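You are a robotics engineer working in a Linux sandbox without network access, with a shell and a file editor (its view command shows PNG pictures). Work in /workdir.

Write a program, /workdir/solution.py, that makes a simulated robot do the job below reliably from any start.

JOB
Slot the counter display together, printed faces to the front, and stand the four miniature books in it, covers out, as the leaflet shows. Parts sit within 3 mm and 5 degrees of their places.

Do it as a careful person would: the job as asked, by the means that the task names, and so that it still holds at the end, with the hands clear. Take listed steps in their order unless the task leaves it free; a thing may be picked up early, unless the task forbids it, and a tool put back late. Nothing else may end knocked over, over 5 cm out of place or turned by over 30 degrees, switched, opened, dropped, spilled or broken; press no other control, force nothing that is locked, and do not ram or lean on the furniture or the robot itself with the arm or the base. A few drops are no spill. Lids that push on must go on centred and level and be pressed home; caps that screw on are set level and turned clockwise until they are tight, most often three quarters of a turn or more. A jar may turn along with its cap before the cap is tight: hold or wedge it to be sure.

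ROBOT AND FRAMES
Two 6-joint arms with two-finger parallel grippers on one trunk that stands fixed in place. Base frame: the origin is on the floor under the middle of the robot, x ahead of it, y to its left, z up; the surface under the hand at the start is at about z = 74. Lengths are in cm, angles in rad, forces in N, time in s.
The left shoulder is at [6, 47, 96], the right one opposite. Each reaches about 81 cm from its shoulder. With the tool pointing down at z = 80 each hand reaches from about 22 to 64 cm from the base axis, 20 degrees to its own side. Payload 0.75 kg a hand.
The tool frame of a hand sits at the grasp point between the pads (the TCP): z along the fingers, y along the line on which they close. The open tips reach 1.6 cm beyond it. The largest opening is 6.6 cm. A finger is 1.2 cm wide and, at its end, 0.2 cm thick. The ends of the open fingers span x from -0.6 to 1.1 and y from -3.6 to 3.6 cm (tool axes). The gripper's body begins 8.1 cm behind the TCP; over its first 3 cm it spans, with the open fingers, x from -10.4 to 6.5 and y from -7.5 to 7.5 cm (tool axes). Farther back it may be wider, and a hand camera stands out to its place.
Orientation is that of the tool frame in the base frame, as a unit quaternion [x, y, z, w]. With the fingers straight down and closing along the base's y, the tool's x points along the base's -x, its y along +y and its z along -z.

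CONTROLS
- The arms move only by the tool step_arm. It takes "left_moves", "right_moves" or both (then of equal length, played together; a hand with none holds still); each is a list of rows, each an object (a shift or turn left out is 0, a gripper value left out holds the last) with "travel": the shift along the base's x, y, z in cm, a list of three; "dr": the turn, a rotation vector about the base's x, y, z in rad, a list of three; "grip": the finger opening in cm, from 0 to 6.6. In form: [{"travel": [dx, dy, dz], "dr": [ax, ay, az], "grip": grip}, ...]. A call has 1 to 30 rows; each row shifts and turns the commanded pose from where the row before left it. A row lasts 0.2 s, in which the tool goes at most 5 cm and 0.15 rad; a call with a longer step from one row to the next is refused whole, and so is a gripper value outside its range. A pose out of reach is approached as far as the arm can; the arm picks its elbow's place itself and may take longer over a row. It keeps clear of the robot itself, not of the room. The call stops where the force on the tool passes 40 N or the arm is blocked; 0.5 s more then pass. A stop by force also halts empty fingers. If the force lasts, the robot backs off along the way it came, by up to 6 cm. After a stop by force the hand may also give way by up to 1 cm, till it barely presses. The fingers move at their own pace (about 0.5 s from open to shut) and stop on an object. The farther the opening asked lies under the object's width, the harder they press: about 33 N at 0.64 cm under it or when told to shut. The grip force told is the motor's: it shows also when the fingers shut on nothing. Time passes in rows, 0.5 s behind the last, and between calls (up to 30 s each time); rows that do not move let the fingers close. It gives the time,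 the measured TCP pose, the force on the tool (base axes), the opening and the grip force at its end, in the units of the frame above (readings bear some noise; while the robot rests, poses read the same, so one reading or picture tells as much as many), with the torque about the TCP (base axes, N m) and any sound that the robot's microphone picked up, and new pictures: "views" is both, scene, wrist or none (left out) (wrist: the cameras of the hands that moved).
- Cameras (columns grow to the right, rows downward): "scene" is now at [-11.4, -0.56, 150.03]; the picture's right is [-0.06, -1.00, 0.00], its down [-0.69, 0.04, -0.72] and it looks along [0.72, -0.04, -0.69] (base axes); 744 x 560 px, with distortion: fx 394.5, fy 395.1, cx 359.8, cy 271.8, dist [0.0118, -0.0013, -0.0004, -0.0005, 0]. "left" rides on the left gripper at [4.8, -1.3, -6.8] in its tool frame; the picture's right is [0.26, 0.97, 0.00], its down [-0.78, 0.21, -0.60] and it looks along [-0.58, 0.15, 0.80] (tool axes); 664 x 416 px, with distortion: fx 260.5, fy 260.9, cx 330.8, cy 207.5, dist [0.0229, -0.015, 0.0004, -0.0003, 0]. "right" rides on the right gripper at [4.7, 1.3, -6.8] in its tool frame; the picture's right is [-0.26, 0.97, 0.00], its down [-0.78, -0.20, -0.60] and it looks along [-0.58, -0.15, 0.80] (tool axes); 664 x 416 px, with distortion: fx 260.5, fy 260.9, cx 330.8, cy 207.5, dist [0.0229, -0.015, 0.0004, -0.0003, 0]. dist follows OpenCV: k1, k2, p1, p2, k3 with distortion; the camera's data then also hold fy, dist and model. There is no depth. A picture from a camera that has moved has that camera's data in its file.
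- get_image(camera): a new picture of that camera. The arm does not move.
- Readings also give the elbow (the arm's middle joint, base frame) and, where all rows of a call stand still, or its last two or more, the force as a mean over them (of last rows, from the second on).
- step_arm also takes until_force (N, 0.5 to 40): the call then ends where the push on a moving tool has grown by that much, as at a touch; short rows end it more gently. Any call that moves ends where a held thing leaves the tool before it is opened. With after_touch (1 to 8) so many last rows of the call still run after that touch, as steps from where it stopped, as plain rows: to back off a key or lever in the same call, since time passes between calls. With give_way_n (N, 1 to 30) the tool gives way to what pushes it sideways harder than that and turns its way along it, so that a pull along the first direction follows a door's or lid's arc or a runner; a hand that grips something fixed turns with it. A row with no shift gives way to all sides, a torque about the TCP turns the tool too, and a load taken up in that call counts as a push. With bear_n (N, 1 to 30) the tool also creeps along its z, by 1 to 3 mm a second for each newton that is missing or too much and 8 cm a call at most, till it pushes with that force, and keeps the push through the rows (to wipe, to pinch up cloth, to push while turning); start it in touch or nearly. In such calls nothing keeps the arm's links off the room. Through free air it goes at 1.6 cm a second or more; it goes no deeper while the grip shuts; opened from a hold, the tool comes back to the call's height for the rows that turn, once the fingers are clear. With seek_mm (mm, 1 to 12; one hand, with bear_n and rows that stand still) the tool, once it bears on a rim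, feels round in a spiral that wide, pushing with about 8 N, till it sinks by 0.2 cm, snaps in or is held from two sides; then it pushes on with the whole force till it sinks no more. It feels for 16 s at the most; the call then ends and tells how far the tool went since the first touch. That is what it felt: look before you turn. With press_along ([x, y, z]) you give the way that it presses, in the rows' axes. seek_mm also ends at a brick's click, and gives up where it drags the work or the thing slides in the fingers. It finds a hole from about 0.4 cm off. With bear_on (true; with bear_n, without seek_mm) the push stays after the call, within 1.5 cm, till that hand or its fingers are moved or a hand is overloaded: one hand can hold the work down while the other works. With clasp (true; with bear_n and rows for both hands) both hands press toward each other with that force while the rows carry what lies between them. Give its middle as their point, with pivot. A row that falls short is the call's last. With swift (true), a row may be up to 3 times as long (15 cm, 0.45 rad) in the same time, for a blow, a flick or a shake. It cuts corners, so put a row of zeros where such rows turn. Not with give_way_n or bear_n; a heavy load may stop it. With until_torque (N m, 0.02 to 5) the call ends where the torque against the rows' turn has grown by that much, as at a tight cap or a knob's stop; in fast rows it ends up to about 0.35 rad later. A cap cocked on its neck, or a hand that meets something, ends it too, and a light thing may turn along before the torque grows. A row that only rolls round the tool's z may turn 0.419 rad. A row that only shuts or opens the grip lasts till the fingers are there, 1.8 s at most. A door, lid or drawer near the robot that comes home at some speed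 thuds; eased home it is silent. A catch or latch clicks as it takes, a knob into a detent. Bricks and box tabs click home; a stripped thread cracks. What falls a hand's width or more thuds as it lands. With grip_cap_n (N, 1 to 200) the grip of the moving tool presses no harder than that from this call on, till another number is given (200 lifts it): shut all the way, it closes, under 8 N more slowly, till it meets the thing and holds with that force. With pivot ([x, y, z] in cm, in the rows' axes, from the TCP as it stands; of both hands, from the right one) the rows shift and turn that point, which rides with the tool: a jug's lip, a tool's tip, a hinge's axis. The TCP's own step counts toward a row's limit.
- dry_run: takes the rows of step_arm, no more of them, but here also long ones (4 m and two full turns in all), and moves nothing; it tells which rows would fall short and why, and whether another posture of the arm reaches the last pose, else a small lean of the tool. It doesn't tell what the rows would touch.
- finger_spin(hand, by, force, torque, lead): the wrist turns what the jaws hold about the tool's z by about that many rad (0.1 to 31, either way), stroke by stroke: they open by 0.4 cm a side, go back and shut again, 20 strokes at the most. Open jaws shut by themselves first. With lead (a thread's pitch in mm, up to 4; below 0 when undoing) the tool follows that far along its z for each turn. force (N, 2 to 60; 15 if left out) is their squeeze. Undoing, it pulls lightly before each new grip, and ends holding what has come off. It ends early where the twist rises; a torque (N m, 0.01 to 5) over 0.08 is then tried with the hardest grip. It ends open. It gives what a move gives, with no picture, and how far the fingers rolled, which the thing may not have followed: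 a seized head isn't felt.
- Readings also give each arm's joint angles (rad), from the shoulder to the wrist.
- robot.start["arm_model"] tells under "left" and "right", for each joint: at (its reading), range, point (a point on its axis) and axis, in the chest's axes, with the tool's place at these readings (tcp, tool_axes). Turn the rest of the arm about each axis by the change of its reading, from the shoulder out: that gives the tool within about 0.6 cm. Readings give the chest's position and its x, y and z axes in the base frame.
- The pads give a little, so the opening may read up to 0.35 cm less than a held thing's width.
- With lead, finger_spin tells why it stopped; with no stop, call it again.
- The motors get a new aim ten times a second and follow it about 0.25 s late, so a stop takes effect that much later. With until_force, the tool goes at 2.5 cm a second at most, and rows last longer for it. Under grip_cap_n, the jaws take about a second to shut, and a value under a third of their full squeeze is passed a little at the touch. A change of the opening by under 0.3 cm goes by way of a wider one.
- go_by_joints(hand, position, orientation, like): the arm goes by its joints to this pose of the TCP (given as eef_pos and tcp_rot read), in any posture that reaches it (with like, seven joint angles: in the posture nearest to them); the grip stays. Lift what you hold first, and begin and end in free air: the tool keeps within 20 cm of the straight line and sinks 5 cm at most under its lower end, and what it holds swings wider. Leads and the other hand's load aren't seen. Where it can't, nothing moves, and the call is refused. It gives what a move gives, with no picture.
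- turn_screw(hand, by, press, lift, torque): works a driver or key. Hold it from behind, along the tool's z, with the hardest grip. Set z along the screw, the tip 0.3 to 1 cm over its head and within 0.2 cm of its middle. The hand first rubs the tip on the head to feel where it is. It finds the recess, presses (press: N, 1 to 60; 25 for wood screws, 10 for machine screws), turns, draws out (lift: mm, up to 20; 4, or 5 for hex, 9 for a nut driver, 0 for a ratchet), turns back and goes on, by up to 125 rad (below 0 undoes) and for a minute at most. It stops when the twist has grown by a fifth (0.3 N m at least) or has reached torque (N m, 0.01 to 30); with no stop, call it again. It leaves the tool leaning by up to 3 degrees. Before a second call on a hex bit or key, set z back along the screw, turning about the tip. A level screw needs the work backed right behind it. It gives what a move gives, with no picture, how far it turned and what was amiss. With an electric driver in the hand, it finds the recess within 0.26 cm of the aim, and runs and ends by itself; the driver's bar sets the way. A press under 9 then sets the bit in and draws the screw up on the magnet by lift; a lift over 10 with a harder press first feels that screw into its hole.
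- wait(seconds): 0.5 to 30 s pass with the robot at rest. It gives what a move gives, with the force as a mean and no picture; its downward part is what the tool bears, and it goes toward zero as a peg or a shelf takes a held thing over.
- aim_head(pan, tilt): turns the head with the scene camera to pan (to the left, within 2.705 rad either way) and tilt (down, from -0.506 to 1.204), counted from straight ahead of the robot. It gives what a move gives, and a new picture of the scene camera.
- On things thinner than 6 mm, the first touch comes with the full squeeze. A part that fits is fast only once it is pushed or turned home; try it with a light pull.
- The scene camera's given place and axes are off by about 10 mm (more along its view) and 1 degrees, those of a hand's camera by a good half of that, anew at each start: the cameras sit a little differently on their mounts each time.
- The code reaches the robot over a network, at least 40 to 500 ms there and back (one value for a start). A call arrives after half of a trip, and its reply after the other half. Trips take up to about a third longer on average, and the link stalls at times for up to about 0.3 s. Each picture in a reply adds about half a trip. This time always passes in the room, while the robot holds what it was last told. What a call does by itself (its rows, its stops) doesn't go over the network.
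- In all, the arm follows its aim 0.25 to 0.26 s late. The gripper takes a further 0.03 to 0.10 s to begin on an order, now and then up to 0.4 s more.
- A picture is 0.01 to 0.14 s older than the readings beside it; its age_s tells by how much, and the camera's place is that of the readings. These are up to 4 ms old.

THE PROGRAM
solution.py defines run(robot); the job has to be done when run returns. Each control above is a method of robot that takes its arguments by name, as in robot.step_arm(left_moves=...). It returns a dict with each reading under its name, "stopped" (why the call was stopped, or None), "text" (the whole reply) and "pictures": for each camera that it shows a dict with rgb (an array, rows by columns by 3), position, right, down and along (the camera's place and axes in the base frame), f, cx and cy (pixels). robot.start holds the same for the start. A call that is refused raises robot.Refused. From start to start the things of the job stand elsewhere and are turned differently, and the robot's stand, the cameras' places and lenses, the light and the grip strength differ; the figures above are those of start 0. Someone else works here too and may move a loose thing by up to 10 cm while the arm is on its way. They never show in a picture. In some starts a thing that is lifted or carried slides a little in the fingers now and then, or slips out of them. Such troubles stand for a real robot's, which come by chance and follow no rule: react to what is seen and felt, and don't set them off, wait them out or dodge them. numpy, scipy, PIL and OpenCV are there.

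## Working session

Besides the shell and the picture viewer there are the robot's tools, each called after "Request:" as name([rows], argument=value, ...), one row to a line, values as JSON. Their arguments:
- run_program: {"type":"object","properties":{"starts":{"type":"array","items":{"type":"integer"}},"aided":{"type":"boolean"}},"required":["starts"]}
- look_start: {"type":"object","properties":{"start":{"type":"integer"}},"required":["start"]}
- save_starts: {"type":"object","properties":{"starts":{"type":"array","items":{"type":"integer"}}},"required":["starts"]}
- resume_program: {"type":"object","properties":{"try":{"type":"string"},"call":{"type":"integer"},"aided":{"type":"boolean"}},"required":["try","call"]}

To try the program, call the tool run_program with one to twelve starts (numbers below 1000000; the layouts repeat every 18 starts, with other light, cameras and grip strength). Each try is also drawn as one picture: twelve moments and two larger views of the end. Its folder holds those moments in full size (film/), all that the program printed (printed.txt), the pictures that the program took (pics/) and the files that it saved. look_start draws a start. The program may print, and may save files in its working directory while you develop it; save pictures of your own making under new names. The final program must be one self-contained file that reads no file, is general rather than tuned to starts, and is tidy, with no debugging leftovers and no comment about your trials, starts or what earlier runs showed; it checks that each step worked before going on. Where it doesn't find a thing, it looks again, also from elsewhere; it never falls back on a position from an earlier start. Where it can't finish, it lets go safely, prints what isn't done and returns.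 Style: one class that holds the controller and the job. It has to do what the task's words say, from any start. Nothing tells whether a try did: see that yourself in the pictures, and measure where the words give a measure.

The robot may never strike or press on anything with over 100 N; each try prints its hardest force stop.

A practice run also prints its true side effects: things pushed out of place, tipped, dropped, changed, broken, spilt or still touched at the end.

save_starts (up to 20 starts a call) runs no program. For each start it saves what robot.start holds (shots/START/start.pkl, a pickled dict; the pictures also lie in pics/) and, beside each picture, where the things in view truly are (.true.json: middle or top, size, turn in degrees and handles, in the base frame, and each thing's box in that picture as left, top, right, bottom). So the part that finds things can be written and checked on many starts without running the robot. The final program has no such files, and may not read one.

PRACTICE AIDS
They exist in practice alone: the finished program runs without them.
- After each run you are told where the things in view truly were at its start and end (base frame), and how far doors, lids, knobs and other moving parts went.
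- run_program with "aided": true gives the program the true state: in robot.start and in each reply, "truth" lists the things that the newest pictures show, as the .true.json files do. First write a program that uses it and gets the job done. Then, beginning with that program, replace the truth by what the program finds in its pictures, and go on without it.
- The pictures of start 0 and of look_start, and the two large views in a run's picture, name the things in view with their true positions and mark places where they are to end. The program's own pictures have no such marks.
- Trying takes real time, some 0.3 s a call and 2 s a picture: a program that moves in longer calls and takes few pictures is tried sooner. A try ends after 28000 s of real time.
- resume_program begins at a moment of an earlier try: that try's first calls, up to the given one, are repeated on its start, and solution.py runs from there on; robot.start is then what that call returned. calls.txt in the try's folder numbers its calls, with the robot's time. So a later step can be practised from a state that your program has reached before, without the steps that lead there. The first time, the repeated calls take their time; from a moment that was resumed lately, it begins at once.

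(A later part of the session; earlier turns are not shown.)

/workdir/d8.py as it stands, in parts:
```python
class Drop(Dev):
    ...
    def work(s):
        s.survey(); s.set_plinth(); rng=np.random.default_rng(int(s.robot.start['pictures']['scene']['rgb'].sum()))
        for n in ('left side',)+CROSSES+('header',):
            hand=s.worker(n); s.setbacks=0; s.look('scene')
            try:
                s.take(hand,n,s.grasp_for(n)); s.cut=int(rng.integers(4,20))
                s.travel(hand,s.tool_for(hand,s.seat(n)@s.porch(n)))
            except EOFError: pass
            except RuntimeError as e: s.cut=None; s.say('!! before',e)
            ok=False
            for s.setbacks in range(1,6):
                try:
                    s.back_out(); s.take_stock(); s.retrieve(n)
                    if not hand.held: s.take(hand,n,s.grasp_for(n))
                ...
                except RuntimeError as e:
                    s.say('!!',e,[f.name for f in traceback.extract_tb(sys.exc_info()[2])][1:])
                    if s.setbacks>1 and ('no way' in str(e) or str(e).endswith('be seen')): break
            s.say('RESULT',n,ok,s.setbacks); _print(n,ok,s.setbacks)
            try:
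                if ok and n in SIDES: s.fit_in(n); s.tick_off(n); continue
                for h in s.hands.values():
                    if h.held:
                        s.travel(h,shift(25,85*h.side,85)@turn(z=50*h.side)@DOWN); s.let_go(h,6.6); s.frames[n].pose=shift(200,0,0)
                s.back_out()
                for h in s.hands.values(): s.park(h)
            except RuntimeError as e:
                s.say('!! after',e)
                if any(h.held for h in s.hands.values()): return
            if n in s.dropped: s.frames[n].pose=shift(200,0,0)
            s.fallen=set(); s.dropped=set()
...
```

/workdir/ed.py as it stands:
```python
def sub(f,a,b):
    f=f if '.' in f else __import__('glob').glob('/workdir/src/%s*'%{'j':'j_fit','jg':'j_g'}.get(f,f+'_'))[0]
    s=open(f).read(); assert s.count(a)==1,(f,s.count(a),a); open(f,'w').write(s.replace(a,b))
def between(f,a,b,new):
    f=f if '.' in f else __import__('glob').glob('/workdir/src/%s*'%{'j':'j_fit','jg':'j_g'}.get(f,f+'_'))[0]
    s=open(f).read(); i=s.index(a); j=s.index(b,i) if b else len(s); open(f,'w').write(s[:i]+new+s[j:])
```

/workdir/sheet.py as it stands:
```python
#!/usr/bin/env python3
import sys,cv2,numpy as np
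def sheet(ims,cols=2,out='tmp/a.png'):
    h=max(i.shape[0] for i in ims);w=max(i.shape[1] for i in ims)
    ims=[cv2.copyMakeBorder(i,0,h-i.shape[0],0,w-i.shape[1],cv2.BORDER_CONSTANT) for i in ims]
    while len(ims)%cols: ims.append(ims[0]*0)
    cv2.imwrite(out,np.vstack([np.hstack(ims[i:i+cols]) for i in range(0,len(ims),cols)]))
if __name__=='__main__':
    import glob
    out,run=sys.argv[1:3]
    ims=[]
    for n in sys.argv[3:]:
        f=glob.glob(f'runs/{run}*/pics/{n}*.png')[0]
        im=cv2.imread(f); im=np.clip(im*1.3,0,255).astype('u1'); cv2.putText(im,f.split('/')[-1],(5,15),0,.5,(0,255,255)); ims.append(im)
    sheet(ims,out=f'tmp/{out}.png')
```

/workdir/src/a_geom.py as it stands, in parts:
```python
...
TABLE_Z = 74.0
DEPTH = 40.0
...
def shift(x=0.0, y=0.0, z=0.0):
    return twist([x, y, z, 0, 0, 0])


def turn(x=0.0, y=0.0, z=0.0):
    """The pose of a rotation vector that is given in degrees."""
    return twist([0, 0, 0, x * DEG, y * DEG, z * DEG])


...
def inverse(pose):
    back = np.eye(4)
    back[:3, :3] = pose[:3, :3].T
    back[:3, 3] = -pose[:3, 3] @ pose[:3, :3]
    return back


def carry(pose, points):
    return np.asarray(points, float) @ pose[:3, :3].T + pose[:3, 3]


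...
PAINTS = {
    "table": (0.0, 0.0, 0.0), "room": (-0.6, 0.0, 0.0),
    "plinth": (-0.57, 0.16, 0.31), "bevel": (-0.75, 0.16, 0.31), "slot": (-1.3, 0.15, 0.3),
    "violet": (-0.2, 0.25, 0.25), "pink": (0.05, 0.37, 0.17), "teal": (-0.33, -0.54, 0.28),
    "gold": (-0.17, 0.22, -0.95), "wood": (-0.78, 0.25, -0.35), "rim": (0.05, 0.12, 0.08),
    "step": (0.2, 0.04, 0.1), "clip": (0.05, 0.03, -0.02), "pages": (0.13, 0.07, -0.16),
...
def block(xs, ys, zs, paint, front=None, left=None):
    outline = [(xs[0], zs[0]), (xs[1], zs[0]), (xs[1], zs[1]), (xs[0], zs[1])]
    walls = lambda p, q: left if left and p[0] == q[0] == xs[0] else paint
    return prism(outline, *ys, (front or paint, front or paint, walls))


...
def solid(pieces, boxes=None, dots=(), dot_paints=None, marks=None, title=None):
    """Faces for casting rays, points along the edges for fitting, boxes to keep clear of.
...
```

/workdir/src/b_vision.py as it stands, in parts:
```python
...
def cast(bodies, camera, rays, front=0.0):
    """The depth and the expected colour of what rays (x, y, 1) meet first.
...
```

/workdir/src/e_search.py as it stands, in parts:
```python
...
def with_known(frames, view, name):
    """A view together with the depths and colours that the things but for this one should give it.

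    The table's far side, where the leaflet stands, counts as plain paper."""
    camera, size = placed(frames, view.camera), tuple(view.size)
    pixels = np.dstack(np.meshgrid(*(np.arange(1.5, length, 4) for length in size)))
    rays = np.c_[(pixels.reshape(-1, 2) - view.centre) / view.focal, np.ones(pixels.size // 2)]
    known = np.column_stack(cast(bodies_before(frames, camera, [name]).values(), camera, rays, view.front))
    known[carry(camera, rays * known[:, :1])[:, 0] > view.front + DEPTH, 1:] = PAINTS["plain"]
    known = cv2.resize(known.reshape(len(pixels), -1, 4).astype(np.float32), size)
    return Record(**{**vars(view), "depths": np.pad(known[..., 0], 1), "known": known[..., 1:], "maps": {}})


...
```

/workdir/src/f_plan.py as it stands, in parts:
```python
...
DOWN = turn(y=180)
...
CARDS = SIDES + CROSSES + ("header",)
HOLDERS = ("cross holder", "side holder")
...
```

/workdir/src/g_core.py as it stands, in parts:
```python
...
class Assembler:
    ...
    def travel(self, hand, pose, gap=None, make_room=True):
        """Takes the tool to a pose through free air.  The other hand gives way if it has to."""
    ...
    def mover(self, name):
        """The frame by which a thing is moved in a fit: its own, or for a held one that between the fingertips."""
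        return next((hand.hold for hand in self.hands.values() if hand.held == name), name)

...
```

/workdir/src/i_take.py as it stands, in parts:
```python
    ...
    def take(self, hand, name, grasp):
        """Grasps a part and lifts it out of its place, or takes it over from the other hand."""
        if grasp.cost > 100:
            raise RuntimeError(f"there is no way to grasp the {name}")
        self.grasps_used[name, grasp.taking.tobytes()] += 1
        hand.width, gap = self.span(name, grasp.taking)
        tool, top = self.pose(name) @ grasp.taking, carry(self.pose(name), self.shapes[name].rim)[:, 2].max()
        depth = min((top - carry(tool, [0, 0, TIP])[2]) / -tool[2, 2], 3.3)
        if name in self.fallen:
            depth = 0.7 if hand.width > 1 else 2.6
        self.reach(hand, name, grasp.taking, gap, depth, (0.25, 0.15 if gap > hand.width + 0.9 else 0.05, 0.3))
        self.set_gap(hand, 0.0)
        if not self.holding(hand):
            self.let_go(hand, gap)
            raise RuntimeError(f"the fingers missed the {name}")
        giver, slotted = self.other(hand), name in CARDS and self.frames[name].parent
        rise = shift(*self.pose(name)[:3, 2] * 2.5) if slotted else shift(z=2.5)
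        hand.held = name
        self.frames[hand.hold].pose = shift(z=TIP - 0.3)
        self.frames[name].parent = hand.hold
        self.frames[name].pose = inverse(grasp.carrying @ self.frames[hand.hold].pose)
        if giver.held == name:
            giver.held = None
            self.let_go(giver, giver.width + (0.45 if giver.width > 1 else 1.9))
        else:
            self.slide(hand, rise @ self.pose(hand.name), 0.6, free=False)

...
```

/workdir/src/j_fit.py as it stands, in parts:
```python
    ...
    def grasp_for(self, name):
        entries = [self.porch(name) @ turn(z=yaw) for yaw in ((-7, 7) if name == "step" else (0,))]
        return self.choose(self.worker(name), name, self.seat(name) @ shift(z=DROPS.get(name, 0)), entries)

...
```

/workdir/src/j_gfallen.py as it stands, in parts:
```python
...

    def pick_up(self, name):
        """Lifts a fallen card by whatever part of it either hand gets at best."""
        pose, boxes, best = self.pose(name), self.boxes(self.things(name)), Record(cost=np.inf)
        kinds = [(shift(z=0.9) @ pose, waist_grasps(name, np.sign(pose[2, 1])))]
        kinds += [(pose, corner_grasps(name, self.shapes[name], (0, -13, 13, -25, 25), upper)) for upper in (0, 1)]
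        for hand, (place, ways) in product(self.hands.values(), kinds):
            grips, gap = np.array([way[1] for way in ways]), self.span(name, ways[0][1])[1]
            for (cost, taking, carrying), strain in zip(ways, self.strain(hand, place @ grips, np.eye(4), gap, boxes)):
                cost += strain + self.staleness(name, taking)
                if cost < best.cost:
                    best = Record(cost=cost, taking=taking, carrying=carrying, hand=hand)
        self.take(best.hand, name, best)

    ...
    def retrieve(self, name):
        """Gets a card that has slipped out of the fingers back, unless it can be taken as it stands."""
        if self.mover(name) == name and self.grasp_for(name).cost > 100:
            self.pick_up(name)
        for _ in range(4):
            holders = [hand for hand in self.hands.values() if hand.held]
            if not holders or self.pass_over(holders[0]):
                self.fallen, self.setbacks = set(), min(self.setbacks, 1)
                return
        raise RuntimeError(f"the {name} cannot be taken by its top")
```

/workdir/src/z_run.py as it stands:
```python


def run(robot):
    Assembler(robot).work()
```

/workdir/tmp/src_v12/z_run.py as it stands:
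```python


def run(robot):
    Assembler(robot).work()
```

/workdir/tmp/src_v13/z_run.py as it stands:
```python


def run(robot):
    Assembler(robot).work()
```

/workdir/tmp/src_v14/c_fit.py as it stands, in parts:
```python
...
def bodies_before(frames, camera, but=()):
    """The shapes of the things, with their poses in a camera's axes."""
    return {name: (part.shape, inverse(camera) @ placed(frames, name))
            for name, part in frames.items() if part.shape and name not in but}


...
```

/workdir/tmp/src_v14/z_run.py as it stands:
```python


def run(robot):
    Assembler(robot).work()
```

View /workdir/tmp/a.png

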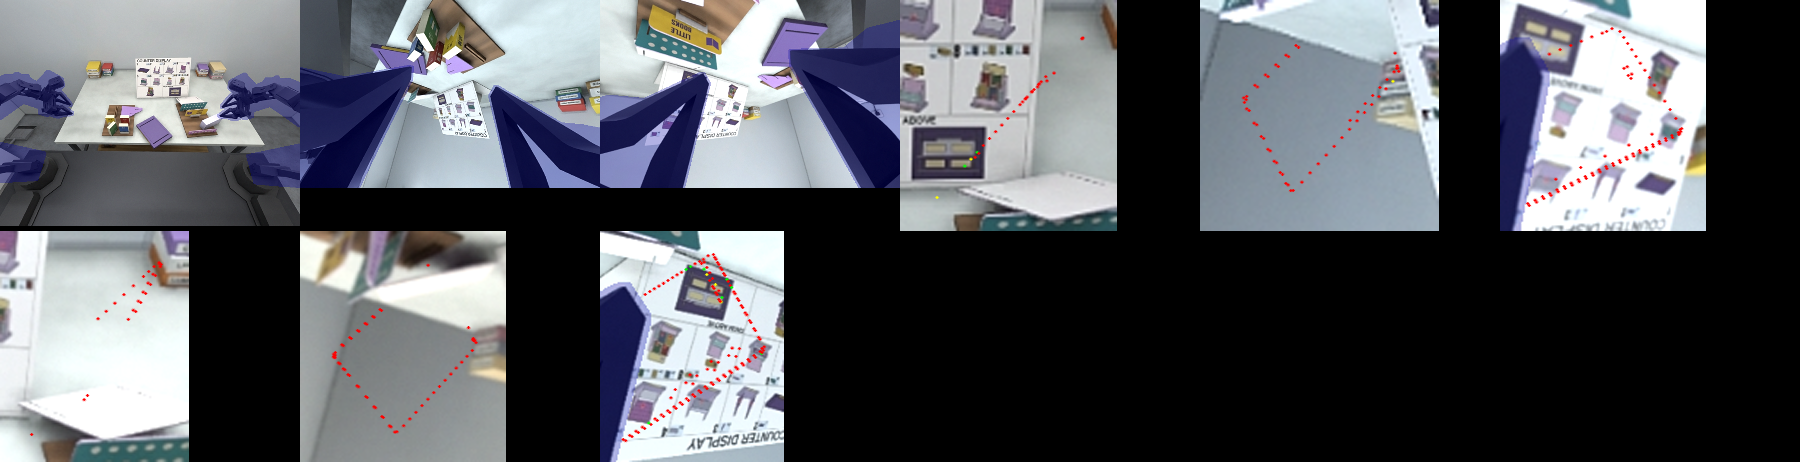

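```bash
cd /workdir; PYTHONPATH=. python3 - <<'E'
from ed import *
sub('e','''    The table's far side, where the leaflet stands, counts as plain paper."""
''','''    The leaflet is taken for a plain wall behind the work."""
''')
sub('e','''    known[carry(camera, rays * known[:, :1])[:, 0] > view.front + DEPTH, 1:] = PAINTS["plain"]
''','')
sub('e','''    known = np.column_stack(cast(bodies_before(frames, camera, [name]).values(), camera, rays, view.front))
''','''    wall = solid([block((0, 1), (-25, 25), (0, 35), "plain")]), inverse(camera) @ shift(view.front + DEPTH, 0, TABLE_Z)
    known = np.column_stack(cast([wall, *bodies_before(frames, camera, [name]).values()], camera, rays, view.front))
''')
sub('jg','''        if self.mover(name) == name and self.grasp_for(name).cost > 100:
            self.pick_up(name)
''','''        if self.awkward(name):
            self.fallen.add(name)
            self.pick_up(name)
''')
sub('jg','''        """Gets a card that has slipped out of the fingers back, unless it can be taken as it stands."""''','''        """Gets a fallen card into the hand that puts it in, unless that can take it as it stands."""''')
sub('jg','''    def pick_up(self, name):''','''    def awkward(self, name):
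        """Whether this is a card that rests outside the display, and cannot be taken as it has to go in."""
        return name in CARDS and self.frames[name].parent in (None, *HOLDERS) and self.grasp_for(name).cost > 100

    def pick_up(self, name):''')
sub('j','''        if name in self.fallen:
''','''        if name in self.fallen or self.awkward(name):
''')
E
cat dev.py | head -80; cat build.py
```

```text
import glob,pickle,json,time,sys
exec(''.join(open(f).read() for f in sorted(glob.glob('/workdir/src/[a-f]_*.py'))))
from sheet import sheet
np.set_printoptions(precision=2,suppress=True,linewidth=170)
SH=make_shapes()
NAMES={'display plinth':'plinth','front lip':'lip','middle panel':'middle','back panel':'back','card step':'step','header sign':'header','side panel holder':'side holder','cross panel holder':'cross holder'}
def truth_frames(things):
    fr={};sides=[]
    for t in things:
        n=t['name']
        if 'book' in n: k=n.split()[0]; yaw=t['yaw']+90
        elif n=='side panel': k='right side' if 'left side' in fr else 'left side'; yaw=t['yaw']+90
        elif n in NAMES: k=NAMES[n]; yaw=t['yaw']
        else: continue
        fr[k]=frame(shift(*t['centre'])@turn(z=yaw)@shift(z=-t['size'][2]/2),None,SH[k])
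    return fr
def overlay(view,frames,res=None,zoom=2,box=None,wanted=None):
    im=np.clip(view.rgb[...,::-1]*1.3,0,255).astype('u1')
    im[view.hidden>0]=im[view.hidden>0]*0.7+np.array([50,0,0])
    s=measure(frames,view,wanted or [n for n in frames if frames[n].shape],{},np.zeros((0,0)),4)
    x0,y0,x1,y1=box or (0,0,*view.size)
    im=cv2.resize(im[y0:y1,x0:x1],None,fx=zoom,fy=zoom,interpolation=cv2.INTER_CUBIC)
    if s:
        px=(project(view,s.edges.points)-[x0,y0]+.5)*zoom-.5
        f=(s.worth*(np.abs(s.places)<1.3)).max(1)
        for p,w in zip(px,f):
            cv2.circle(im,tuple(np.round(p*16).astype(int)),14,(0,255,0) if w>.3 else (0,255,255) if w>.1 else (0,0,255),-1,shift=4,lineType=cv2.LINE_AA)
    return im
def tool_pose(d,h):
    T=np.eye(4);T[:3,:3]=Rotation.from_quat(d[h+'_tcp_rot']).as_matrix();T[:3,3]=d[h+'_eef_pos'];return T
def hand_view(d,h,fr,mount=None):
    p=d['pictures'][h]
    v=develop(p);v.camera=h+' eye';v.aside=2.0;v.gap=d[h+'_finger_gap']
    T=tool_pose(d,h); M=inverse(T)@camera_pose(p) if mount is None else mount
    fr[h]=frame(T); fr[h+' eye']=frame(M,h)
    v.hidden=hull_mask(v,[carry(inverse(M),q) for s in(1,-1) for q in finger_points(v.gap,s)])
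    return v
def calibrate(d,h):
    fr={};v=hand_view(d,h,fr)
    r=fit(fr,[v],[h],{h+' eye':spread(.5,.5,.5,.45,.45,.45)},rough=(1,.4,.15))
    return fr[h+' eye'].pose,r
def robot_hulls(d,arms,skip=None):
    H=[]
    for h in HANDS:
        q=np.array(d[h+'_joint angles'])[MOTORS]; T=tool_pose(d,h)
        H+=[carry(T,p) for s in(1,-1) for p in finger_points(d[h+'_finger_gap'],s)]
        if h!=skip:
            H+=[box_corners((T,*b)) for b in HAND_BOXES]+[box_corners(b) for b in limb_boxes(arms[h],q)]
    return H
def scene_view(d,fr,arms):
    p=d['pictures']['scene'];v=develop(p);v.camera='scene';v.aside=1.5
    fr['scene']=frame(camera_pose(p))
    v.hidden=cv2.dilate(hull_mask(v,[carry(inverse(fr['scene'].pose),q) for q in robot_hulls(d,arms)]),np.ones((7,7)))
    return v
def get_arms(d): return {h:make_arm(d['arm_model'][h],d['chest position']) for h in HANDS}
#!/usr/bin/env python3
"""build.py [dev script]: solution.py from src, with the dev harness if a script is named"""
import glob,sys
s=''.join(open(f).read() for f in sorted(glob.glob('/workdir/src/[a-y]_*.py')))
if len(sys.argv)>1: s+='\n\n'+open('/workdir/harness.py').read()+'\n\n'+open(sys.argv[1]).read()
else: s+=open('/workdir/src/z_run.py').read()
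compile(s,'solution.py','exec')
open('/workdir/solution.py','w').write(s)
```

```bash
cd /workdir; sed -e "s/s.survey(); s.set_plinth();/s.survey();/" -e "s/for n in ('left side',)+CROSSES+('header',):/for n in ('back','middle'):/" -e "s/rng.integers(4,20)/rng.integers(3,14)/" d8.py > d9.py; python3 - <<'E'
s=open('d9.py').read()
s=s.replace("s.travel(h,shift(25,85*h.side,85)@turn(z=50*h.side)@DOWN); s.let_go","s.travel(h,shift(27,88*h.side,102)@turn(z=50*h.side)@turn(y=-20)@DOWN); s.let_go")
open('d9.py','w').write(s)
E
python3 mock.py "m.take(m.hands['right'],'back',m.grasp_for('back')) if m.grasp_for('back').cost<100 else m.out.append('no'); m.travel(m.hands['right'],shift(27,-88,102)@turn(z=-50)@turn(y=-20)@DOWN)" 0 1 2 3 4 5 14 15 16 17; cat harness.py
```

```text
0 [55.6  0.5] 23s 4p 0cpu back:3.8 t60
1 [56.9  3. ] 6s 0p 0cpu no
2 [55.7  5.1] 6s 0p 0cpu no
3 [ 48.7 -12.1] 6s 0p 0cpu no
4 [ 46.2 -12.7] 22s 4p 0cpu back:6.5 t18
5 [47.7 -5.4] 6s 0p 0cpu no
14 [54.1  4.6] 24s 4p 0cpu back:3.8 t60
15 [37.5 -5.6] 23s 4p 0cpu back:3.2 t5
16 [53.8 -1.2] 6s 0p 0cpu no
17 [52.5 -5. ] 6s 0p 0cpu no
import sys, pickle, glob, time, copy, os, traceback
np.set_printoptions(precision=2, suppress=True, linewidth=200)
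NAMES={'display plinth':'plinth','front lip':'lip','middle panel':'middle','back panel':'back','card step':'step','header sign':'header','side panel holder':'side holder','cross panel holder':'cross holder'}
def untwist(pose): return np.concatenate([pose[:3, 3], rotvec(pose)])
REC=open('rec.pkl','wb')
def pack(r):
    r=dict(r); r['pictures']={c:dict(p,rgb=cv2.imencode('.png',p['rgb'])[1]) for c,p in (r.get('pictures') or {}).items()}
    return r
class Tap:
    def __init__(s,robot): s.r=robot; s.start=robot.start; s.Refused=robot.Refused; s.n=0; s.last=robot.start; s.truth=[]; pickle.dump(('start',{},pack(robot.start)),REC)
    def __getattr__(s,k):
        f=getattr(s.r,k)
        def g(**kw):
            r=f(**kw); s.n+=1
            if 'left_joint angles' in r: s.last=r
            else: s.pic=r
            pickle.dump((k,kw,pack(r)),REC); REC.flush()
            if r.get('truth'): s.truth=r['truth']
            return r
        return g
LOG=open('log.txt','w'); _print=print
def log(*a):
    _print(*a,file=LOG); LOG.flush()
class Dev(Assembler):
    def __init__(s,robot):
        s.shots=0
        tap=Tap(robot)
        if robot.start['time']>0:
            ang=np.array(robot.start['left_joint angles']+robot.start['right_joint angles'])
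            near=[f for f in glob.glob('/workdir/runs/*/ck_*.pkl') if abs(float(f.split('_')[-1][:-4])/robot.start['time']-1)<.05]
            f=min(near,key=lambda f:np.abs(pickle.load(open(f,'rb'))['_ang']-ang).max()); d=pickle.load(open(f,'rb'))
            print('resumed',f)
            s.__dict__.update(d); s.robot=tap; tap.n=d['_n']; s.shapes=make_shapes()
            for k,p in s.frames.items():
                if p.shape: p.shape=s.shapes[k]
            s.note(robot.start)
        else: super().__init__(tap)
    def say(s,*a): log('[%d %.0fs]'%(s.robot.n,s.robot.last['time']),*a)
    def lite(s): return {k:frame(p.pose.copy(),p.parent,bool(p.shape)) for k,p in s.frames.items()}
    def checkpoint(s,tag):
        d={k:v for k,v in s.__dict__.items() if k not in('robot','shapes')}
        d['frames']=s.lite(); d['_n']=s.robot.n; d['_ang']=s.robot.last['left_joint angles']+s.robot.last['right_joint angles']
        pickle.dump(d,open('ck_%03d_%s_%.1f.pkl'%(s.robot.n,tag.replace(' ','-'),s.robot.last['time']),'wb'))
        s.say('== checkpoint',tag)
    def truth_of(s,name):
        c=[t for t in s.robot.truth if NAMES.get(t['name'],t['name'].split()[0])==name or (name in SIDES and t['name']=='side panel')]
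        if not c: return None
        mid=s.pose(name)@shift(z=s.shapes[name].high[2]/2)
        return min(c,key=lambda t:np.linalg.norm(t['centre']-mid[:3,3]))
    def error(s,name,ref=None):
        t=s.truth_of(name)
        if not t: return '-'
        mid=s.pose(name)@shift(z=s.shapes[name].high[2]/2)
        e=mid[:3,3]-t['centre']; a=wrap(yaw_of(mid)-t['yaw']-(90 if name in SIDES+BOOKS else 0))
        return '%s %.1f'%(e,a)
    def look(s,*c):
        views=super().look(*c)
        for v in views: v.call=s.robot.n
        return views
    def refit(s,views,names,*a,**k):
        before=s.lite(); t=time.time()
        r=super().refit(views,names,*a,**k)
        s.shots+=1
        s.say('  fit#%d'%s.shots,'+'.join(v.camera.split()[0] for v in views),' '.join('%s %d/%.2f'%(n,r.count[n],r.share[n]) for i,n in enumerate(names) if i==0 or r.count[n]>=25 and r.share[n]<.5),
              'moved',untwist(inverse(placed(before,names[0]))@s.pose(names[0]))*[1,1,1,1/DEG,1/DEG,1/DEG],'err',s.error(names[0]),'%.1fs'%(time.time()-t))
        V=[]
        for v in views:
            d={k:x for k,x in v.__dict__.items() if k not in('colours','maps','rgb','hidden','changed')}
            d['png']=cv2.imencode('.png',v.rgb.astype('u1'))[1]; d['hid']=cv2.imencode('.png',v.hidden)[1]; V.append(d)
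        pickle.dump(dict(views=V,before=before,after=s.lite(),names=names,args=(a,k),truth=s.robot.truth),open('fit_%03d.pkl'%s.shots,'wb'))
        return r
    def stock(s):
        for n in s.things(): s.say('   ',n,s.pose(n)[:3,3],round(yaw_of(s.pose(n))),'err',s.error(n),s.votes.get(n,''))
    def stroke(s,hand,start,end,point=(0,0,TIP),free=True):
        super().stroke(hand,start,end,point,free)
        ax=s.seat(hand.held) if hand.held else end
        d=(carry(s.pose(hand.name),point)-carry(end,point))@ax[:3,:3]
        s.say('   stroke' if free else '   THRUST',hand.name[0],'miss',d,'rot',(rotvec(s.pose(hand.name)[:3,:3]@end[:3,:3].T)@ax[:3,:3]/DEG).round(1))
    def set_gap(s,hand,gap):
        super().set_gap(hand,gap); s.say('  gap',hand.name,gap,'->',hand.gap)
    def take(s,hand,name,g):
        s.say('TAKE',name,'cost %.1f tilt %.0f'%(g.cost,np.arccos(-(s.pose(name)@g.taking)[2,2])/DEG),'across %.1f'%s.span(name,g.taking)[0],'up',s.pose(name)[2,:3]); super().take(hand,name,g)
    def drag(s,path):
        s.say('DRAG',s.pose('plinth')[:2,3],round(yaw_of(s.pose('plinth'))),'to',path[-1][:2,3]); super().drag(path)
    def true_offset(s,name):
        t,p=s.truth_of(name),s.truth_of('plinth')
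        if not t or not p: return '-'
        P=shift(*p['centre'])@turn(z=p['yaw'])@shift(z=-1)
        c=carry(inverse(P@SEATS[name]),t['centre'])-[0,0,s.shapes[name].high[2]/2]
        return '%s yaw %.0f tilt %s'%(c,wrap(t['yaw']+(90 if name in SIDES+BOOKS else 0)-yaw_of(P@SEATS[name])),t['tilt'])
    def report(s,name,tag):
        o=inverse(s.seat(name))@s.pose(name); h=s.shapes[name].high[2]/2
        s.say(tag,name,'ends',*s.offsets(name),'lean %.1f'%(rotvec(o)/DEG)[0],'mid',carry(o,[0,0,h])-[0,0,h],'true',s.true_offset(name),'Fz',s.robot.last[s.worker(name).name+'_force'][2])
    def line_up(s,hand,*a):
        super().line_up(hand,*a); s.report(hand.held,' LINED')
    def slide(s,hand,pose,*a,**k):
        super().slide(hand,pose,*a,**k)
        if hand.held=="step" and s.entering("step"): s.say("   slid",*s.offsets("step"),"miss",difference(s.pose(hand.name),pose)*[1,1,1,57,57,57])
    def reckon_aim(s,hand,lag):
        a=hand.aim.copy(); super().reckon_aim(hand,lag)
        if np.abs(a-hand.aim).max()>.002: s.say("   reckon",hand.name,((hand.aim-a)*1000).round())
    def wiggle(s,hand,*a):
        super().wiggle(hand,*a); s.say('   wiggle',a[1],*(s.offsets(hand.held) if hand.held else ()))
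    def push(s,hand,start,end,*a):
        r=super().push(hand,start,end,*a); s.report(hand.held,' PUSHED to %.2f'%end); return r
    def survey(s):
        if s.robot.start['time']==0:
            super().survey(); s.stock()
    def set_plinth(s):
        super().set_plinth(); s.checkpoint('plinth')
    def take_stock(s):
        s.say('RECOVER'); super().take_stock(); s.stock()
    def check_facing(s,name):
        v=s.votes[name]; super().check_facing(name); (v==s.votes[name]).all() or s.say('  facing',name,v,s.votes[name],s.error(name),'up',s.pose(name)[2,:3])
    def put(s,hand,goal):
        s.say('PUT',hand.held,goal[:3,3],round(yaw_of(goal)),'up',goal[2,:3]); super().put(hand,goal)
    def fit_in(s,name):
        super().fit_in(name); s.report(name,'FREE fault %.2f'%s.fault(name)); s.checkpoint(name)
    def review(s):
        super().review()
        for n in BOOKS: s.report(n,'REVIEW fault %.2f'%s.fault(n))
    def withdraw(s):
        super().withdraw(); s.look('scene')
        for n in ORDER:
            if n in s.frames and s.frames[n].parent=='plinth': s.say('END',n,'fault %.2f'%s.fault(n),'true',s.true_offset(n))
```

```bash
cd /workdir; sed -i "s/s.survey(); rng/s.survey(); s.set_plinth(); rng/" d9.py; ./build.py d9.py
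```

```text
(no output)
```

Request:
run_program(starts=[160,161,167,194], aided=true)

```text
start 160: the program ran to its end; ended at 90 s after 43 calls; force stops 0; side effects: none; picture: runs/039_start160/film.png
truly, at the start (base frame, cm): display plinth middle [53.8, -1.2, 75.0], turned -63.0 degrees; side panel middle [50.7, 25.9, 82.5], turned -92.0 degrees; side panel middle [50.5, 18.9, 82.5], turned -92.0 degrees; front lip middle [34.3, -27.0, 76.6], turned -87.0 degrees; middle panel middle [54.1, -26.0, 79.2], turned -87.0 degrees; back panel middle [59.9, -25.7, 83.3], turned -87.0 degrees; card step middle [34.9, 0.5, 77.0], turned 100.0 degrees; header sign middle [47.8, -26.3, 78.8], turned -87.0 degrees; red miniature book middle [40.0, 18.4, 78.9], turned 178.0 degrees; green miniature book middle [33.8, 28.0, 78.9], turned 178.0 degrees; yellow miniature book middle [39.5, 26.7, 78.9], turned -5.0 degrees; blue miniature book middle [33.5, 18.6, 78.9], turned 178.0 degrees; cross panel holder middle [47.3, -26.3, 75.0], turned -87.0 degrees; side panel holder middle [44.6, 22.9, 75.1], turned -92.0 degrees
truly, at the end (base frame, cm): display plinth middle [53.8, -1.2, 75.0], turned -63.0 degrees; side panel middle [50.7, 25.9, 82.5], turned -92.0 degrees; side panel middle [50.5, 18.9, 82.5], turned -92.0 degrees; front lip middle [34.3, -27.0, 76.6], turned -87.0 degrees; middle panel middle [54.1, -26.0, 79.2], turned -87.0 degrees; back panel middle [59.8, -25.7, 83.3], turned -87.0 degrees; card step middle [40.9, -26.3, 77.8], turned -88.0 degrees; header sign middle [47.8, -26.3, 78.8], turned -87.0 degrees; red miniature book middle [40.0, 18.4, 78.9], turned 178.0 degrees; green miniature book middle [33.8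, 28.0, 78.9], turned 178.0 degrees; yellow miniature book middle [39.5, 26.7, 78.9], turned -5.0 degrees; blue miniature book middle [33.5, 18.6, 78.9], turned 178.0 degrees; cross panel holder middle [47.3, -26.3, 75.0], turned -87.0 degrees; side panel holder middle [44.6, 22.9, 75.1], turned -92.0 degrees; counter display leaflet middle [76.5, -5.1, 87.3], turned -90.0 degrees
RuntimeError('the left arm was stopped: stopped in row 3 (left hand): the held thing left the tool; the commanded pose is now the measured one')

start 161: the program ran to its end; ended at 742 s after 188 calls; force stops 0; side effects: none; picture: runs/039_start161/film.png
truly, at the start (base frame, cm): display plinth middle [52.5, -5.0, 75.0], turned -62.0 degrees; side panel middle [52.5, 27.9, 82.5], turned -84.0 degrees; side panel middle [53.2, 20.9, 82.5], turned -84.0 degrees; front lip middle [35.1, -32.8, 76.6], turned -85.0 degrees; middle panel middle [54.8, -31.2, 79.2], turned -85.0 degrees; back panel middle [60.5, -30.7, 83.3], turned -85.0 degrees; card step middle [29.3, -29.7, 77.0], turned 87.0 degrees; header sign middle [48.5, -31.7, 78.8], turned -85.0 degrees; red miniature book middle [42.9, 19.0, 78.9], turned -174.0 degrees; green miniature book middle [33.8, 28.8, 78.9], turned -114.0 degrees; yellow miniature book middle [41.9, 28.4, 78.9], turned -174.0 degrees; blue miniature book middle [36.4, 18.4, 78.9], turned -174.0 degrees; cross panel holder middle [48.0, -31.7, 75.0], turned -85.0 degrees; side panel holder middle [46.9, 24.2, 75.1], turned -84.0 degrees; counter display leaflet middle [77.6, 1.0, 87.3], turned -93.0 degrees
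truly, at the end (base frame, cm): display plinth middle [36.0, -5.1, 75.0], turned -148.0 degrees; side panel middle [52.5, 27.9, 82.5], turned -84.0 degrees; side panel middle [53.2, 20.9, 82.5], turned -84.0 degrees; front lip middle [35.0, -32.8, 76.6], turned -85.0 degrees; middle panel middle [52.9, -30.1, 77.1], turned -85.0 degrees; back panel middle [61.6, -29.4, 76.1], turned -72.0 degrees; card step middle [29.3, -29.7, 77.0], turned 87.0 degrees; header sign middle [48.5, -31.7, 78.8], turned -85.0 degrees; red miniature book middle [42.9, 19.0, 78.9], turned -174.0 degrees; green miniature book middle [33.8, 28.8, 78.9], turned -114.0 degrees; yellow miniature book middle [41.9, 28.4, 78.9], turned -174.0 degrees; blue miniature book middle [36.4, 18.4, 78.9], turned -174.0 degrees; cross panel holder middle [47.9, -31.7, 75.0], turned -85.0 degrees; side panel holder middle [46.9, 24.2, 75.1], turned -84.0 degrees
back False 2
middle False 2

start 167: the program ran to its end; ended at 642 s after 168 calls; force stops 0; side effects: display riser on the floor; picture: runs/039_start167/film.png
truly, at the start (base frame, cm): display plinth middle [47.7, -5.4, 75.0], turned 22.0 degrees; side panel middle [51.5, 21.5, 82.5], turned -89.0 degrees; side panel middle [51.6, 14.5, 82.5], turned -89.0 degrees; front lip middle [34.6, -36.3, 76.6], turned -83.0 degrees; middle panel middle [54.2, -33.9, 79.2], turned -83.0 degrees; back panel middle [60.0, -33.3, 83.3], turned -83.0 degrees; card step middle [41.7, -43.5, 77.8], turned -64.0 degrees; header sign middle [48.0, -34.7, 78.8], turned -83.0 degrees; red miniature book middle [41.1, 13.6, 78.9], turned -179.0 degrees; green miniature book middle [34.4, 20.8, 78.9], turned 57.0 degrees;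 yellow miniature book middle [41.0, 23.0, 78.9], turned -179.0 degrees; blue miniature book middle [34.6, 13.5, 78.9], turned -179.0 degrees; cross panel holder middle [47.5, -34.7, 75.0], turned -83.0 degrees; side panel holder middle [45.5, 18.3, 75.1], turned -89.0 degrees; counter display leaflet middle [77.6, -13.0, 87.3], turned -87.0 degrees
truly, at the end (base frame, cm): display plinth middle [35.1, -5.1, 75.0], turned -146.0 degrees; side panel middle [51.5, 21.5, 82.5], turned -89.0 degrees; side panel middle [51.6, 14.5, 82.5], turned -89.0 degrees; front lip middle [34.6, -36.3, 76.6], turned -83.0 degrees; middle panel middle [39.0, -99.1, 0.1], turned -63.0 degrees; back panel middle [61.9, -25.5, 75.8], turned -84.0 degrees; card step middle [41.7, -43.5, 77.8], turned -64.0 degrees; header sign middle [48.0, -34.7, 78.8], turned -83.0 degrees; red miniature book middle [41.1, 13.6, 78.9], turned -179.0 degrees; green miniature book middle [34.4, 20.8, 78.9], turned 57.0 degrees; yellow miniature book middle [41.0, 23.0, 78.9], turned -179.0 degrees; blue miniature book middle [34.6, 13.5, 78.9], turned -179.0 degrees; cross panel holder middle [47.5, -34.7, 75.0], turned -83.0 degrees; side panel holder middle [45.5, 18.3, 75.1], turned -89.0 degrees
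back False 2
middle True 1

start 194: the program ran to its end; ended at 657 s after 199 calls; force stops 0; side effects: display riser on the floor; picture: runs/039_start194/film.png
truly, at the start (base frame, cm): display plinth middle [54.1, 4.6, 75.0], turned -179.0 degrees; side panel middle [57.6, 31.8, 82.5], turned -83.0 degrees; side panel middle [58.5, 24.9, 82.5], turned -83.0 degrees; front lip middle [39.6, -17.4, 76.6], turned -103.0 degrees; middle panel middle [58.9, -21.7, 79.2], turned -103.0 degrees; back panel middle [64.5, -23.0, 83.3], turned -103.0 degrees; card step middle [45.4, -22.0, 77.8], turned -77.0 degrees; header sign middle [52.7, -20.3, 78.8], turned -103.0 degrees; red miniature book middle [48.2, 22.7, 78.9], turned -173.0 degrees; green miniature book middle [40.5, 31.2, 78.9], turned -173.0 degrees; yellow miniature book middle [47.0, 32.0, 78.9], turned -173.0 degrees; blue miniature book middle [41.7, 21.8, 78.9], turned -173.0 degrees; cross panel holder middle [52.2, -20.2, 75.0], turned -103.0 degrees; side panel holder middle [52.1, 27.9, 75.1], turned -83.0 degrees
truly, at the end (base frame, cm): display plinth middle [39.1, 3.2, 75.0], turned -150.0 degrees; side panel middle [57.6, 31.8, 82.5], turned -83.0 degrees; side panel middle [58.5, 24.9, 82.5], turned -83.0 degrees; front lip middle [39.6, -17.4, 76.6], turned -103.0 degrees; middle panel middle [40.8, -98.0, 0.1], turned -51.0 degrees; back panel middle [64.3, -12.8, 75.6], turned -90.0 degrees; card step middle [45.4, -22.0, 77.8], turned -77.0 degrees; header sign middle [52.8, -20.4, 78.8], turned -103.0 degrees; red miniature book middle [48.2, 22.7, 78.9], turned -173.0 degrees; green miniature book middle [40.5, 31.2, 78.9], turned -173.0 degrees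; yellow miniature book middle [47.0, 32.0, 78.9], turned -173.0 degrees; blue miniature book middle [41.7, 21.8, 78.9], turned -173.0 degrees; side panel holder middle [52.1, 27.9, 75.1], turned -83.0 degrees; cross panel holder middle [52.2, -20.2, 75.0], turned -103.0 degrees
back False 2
middle True 1
```

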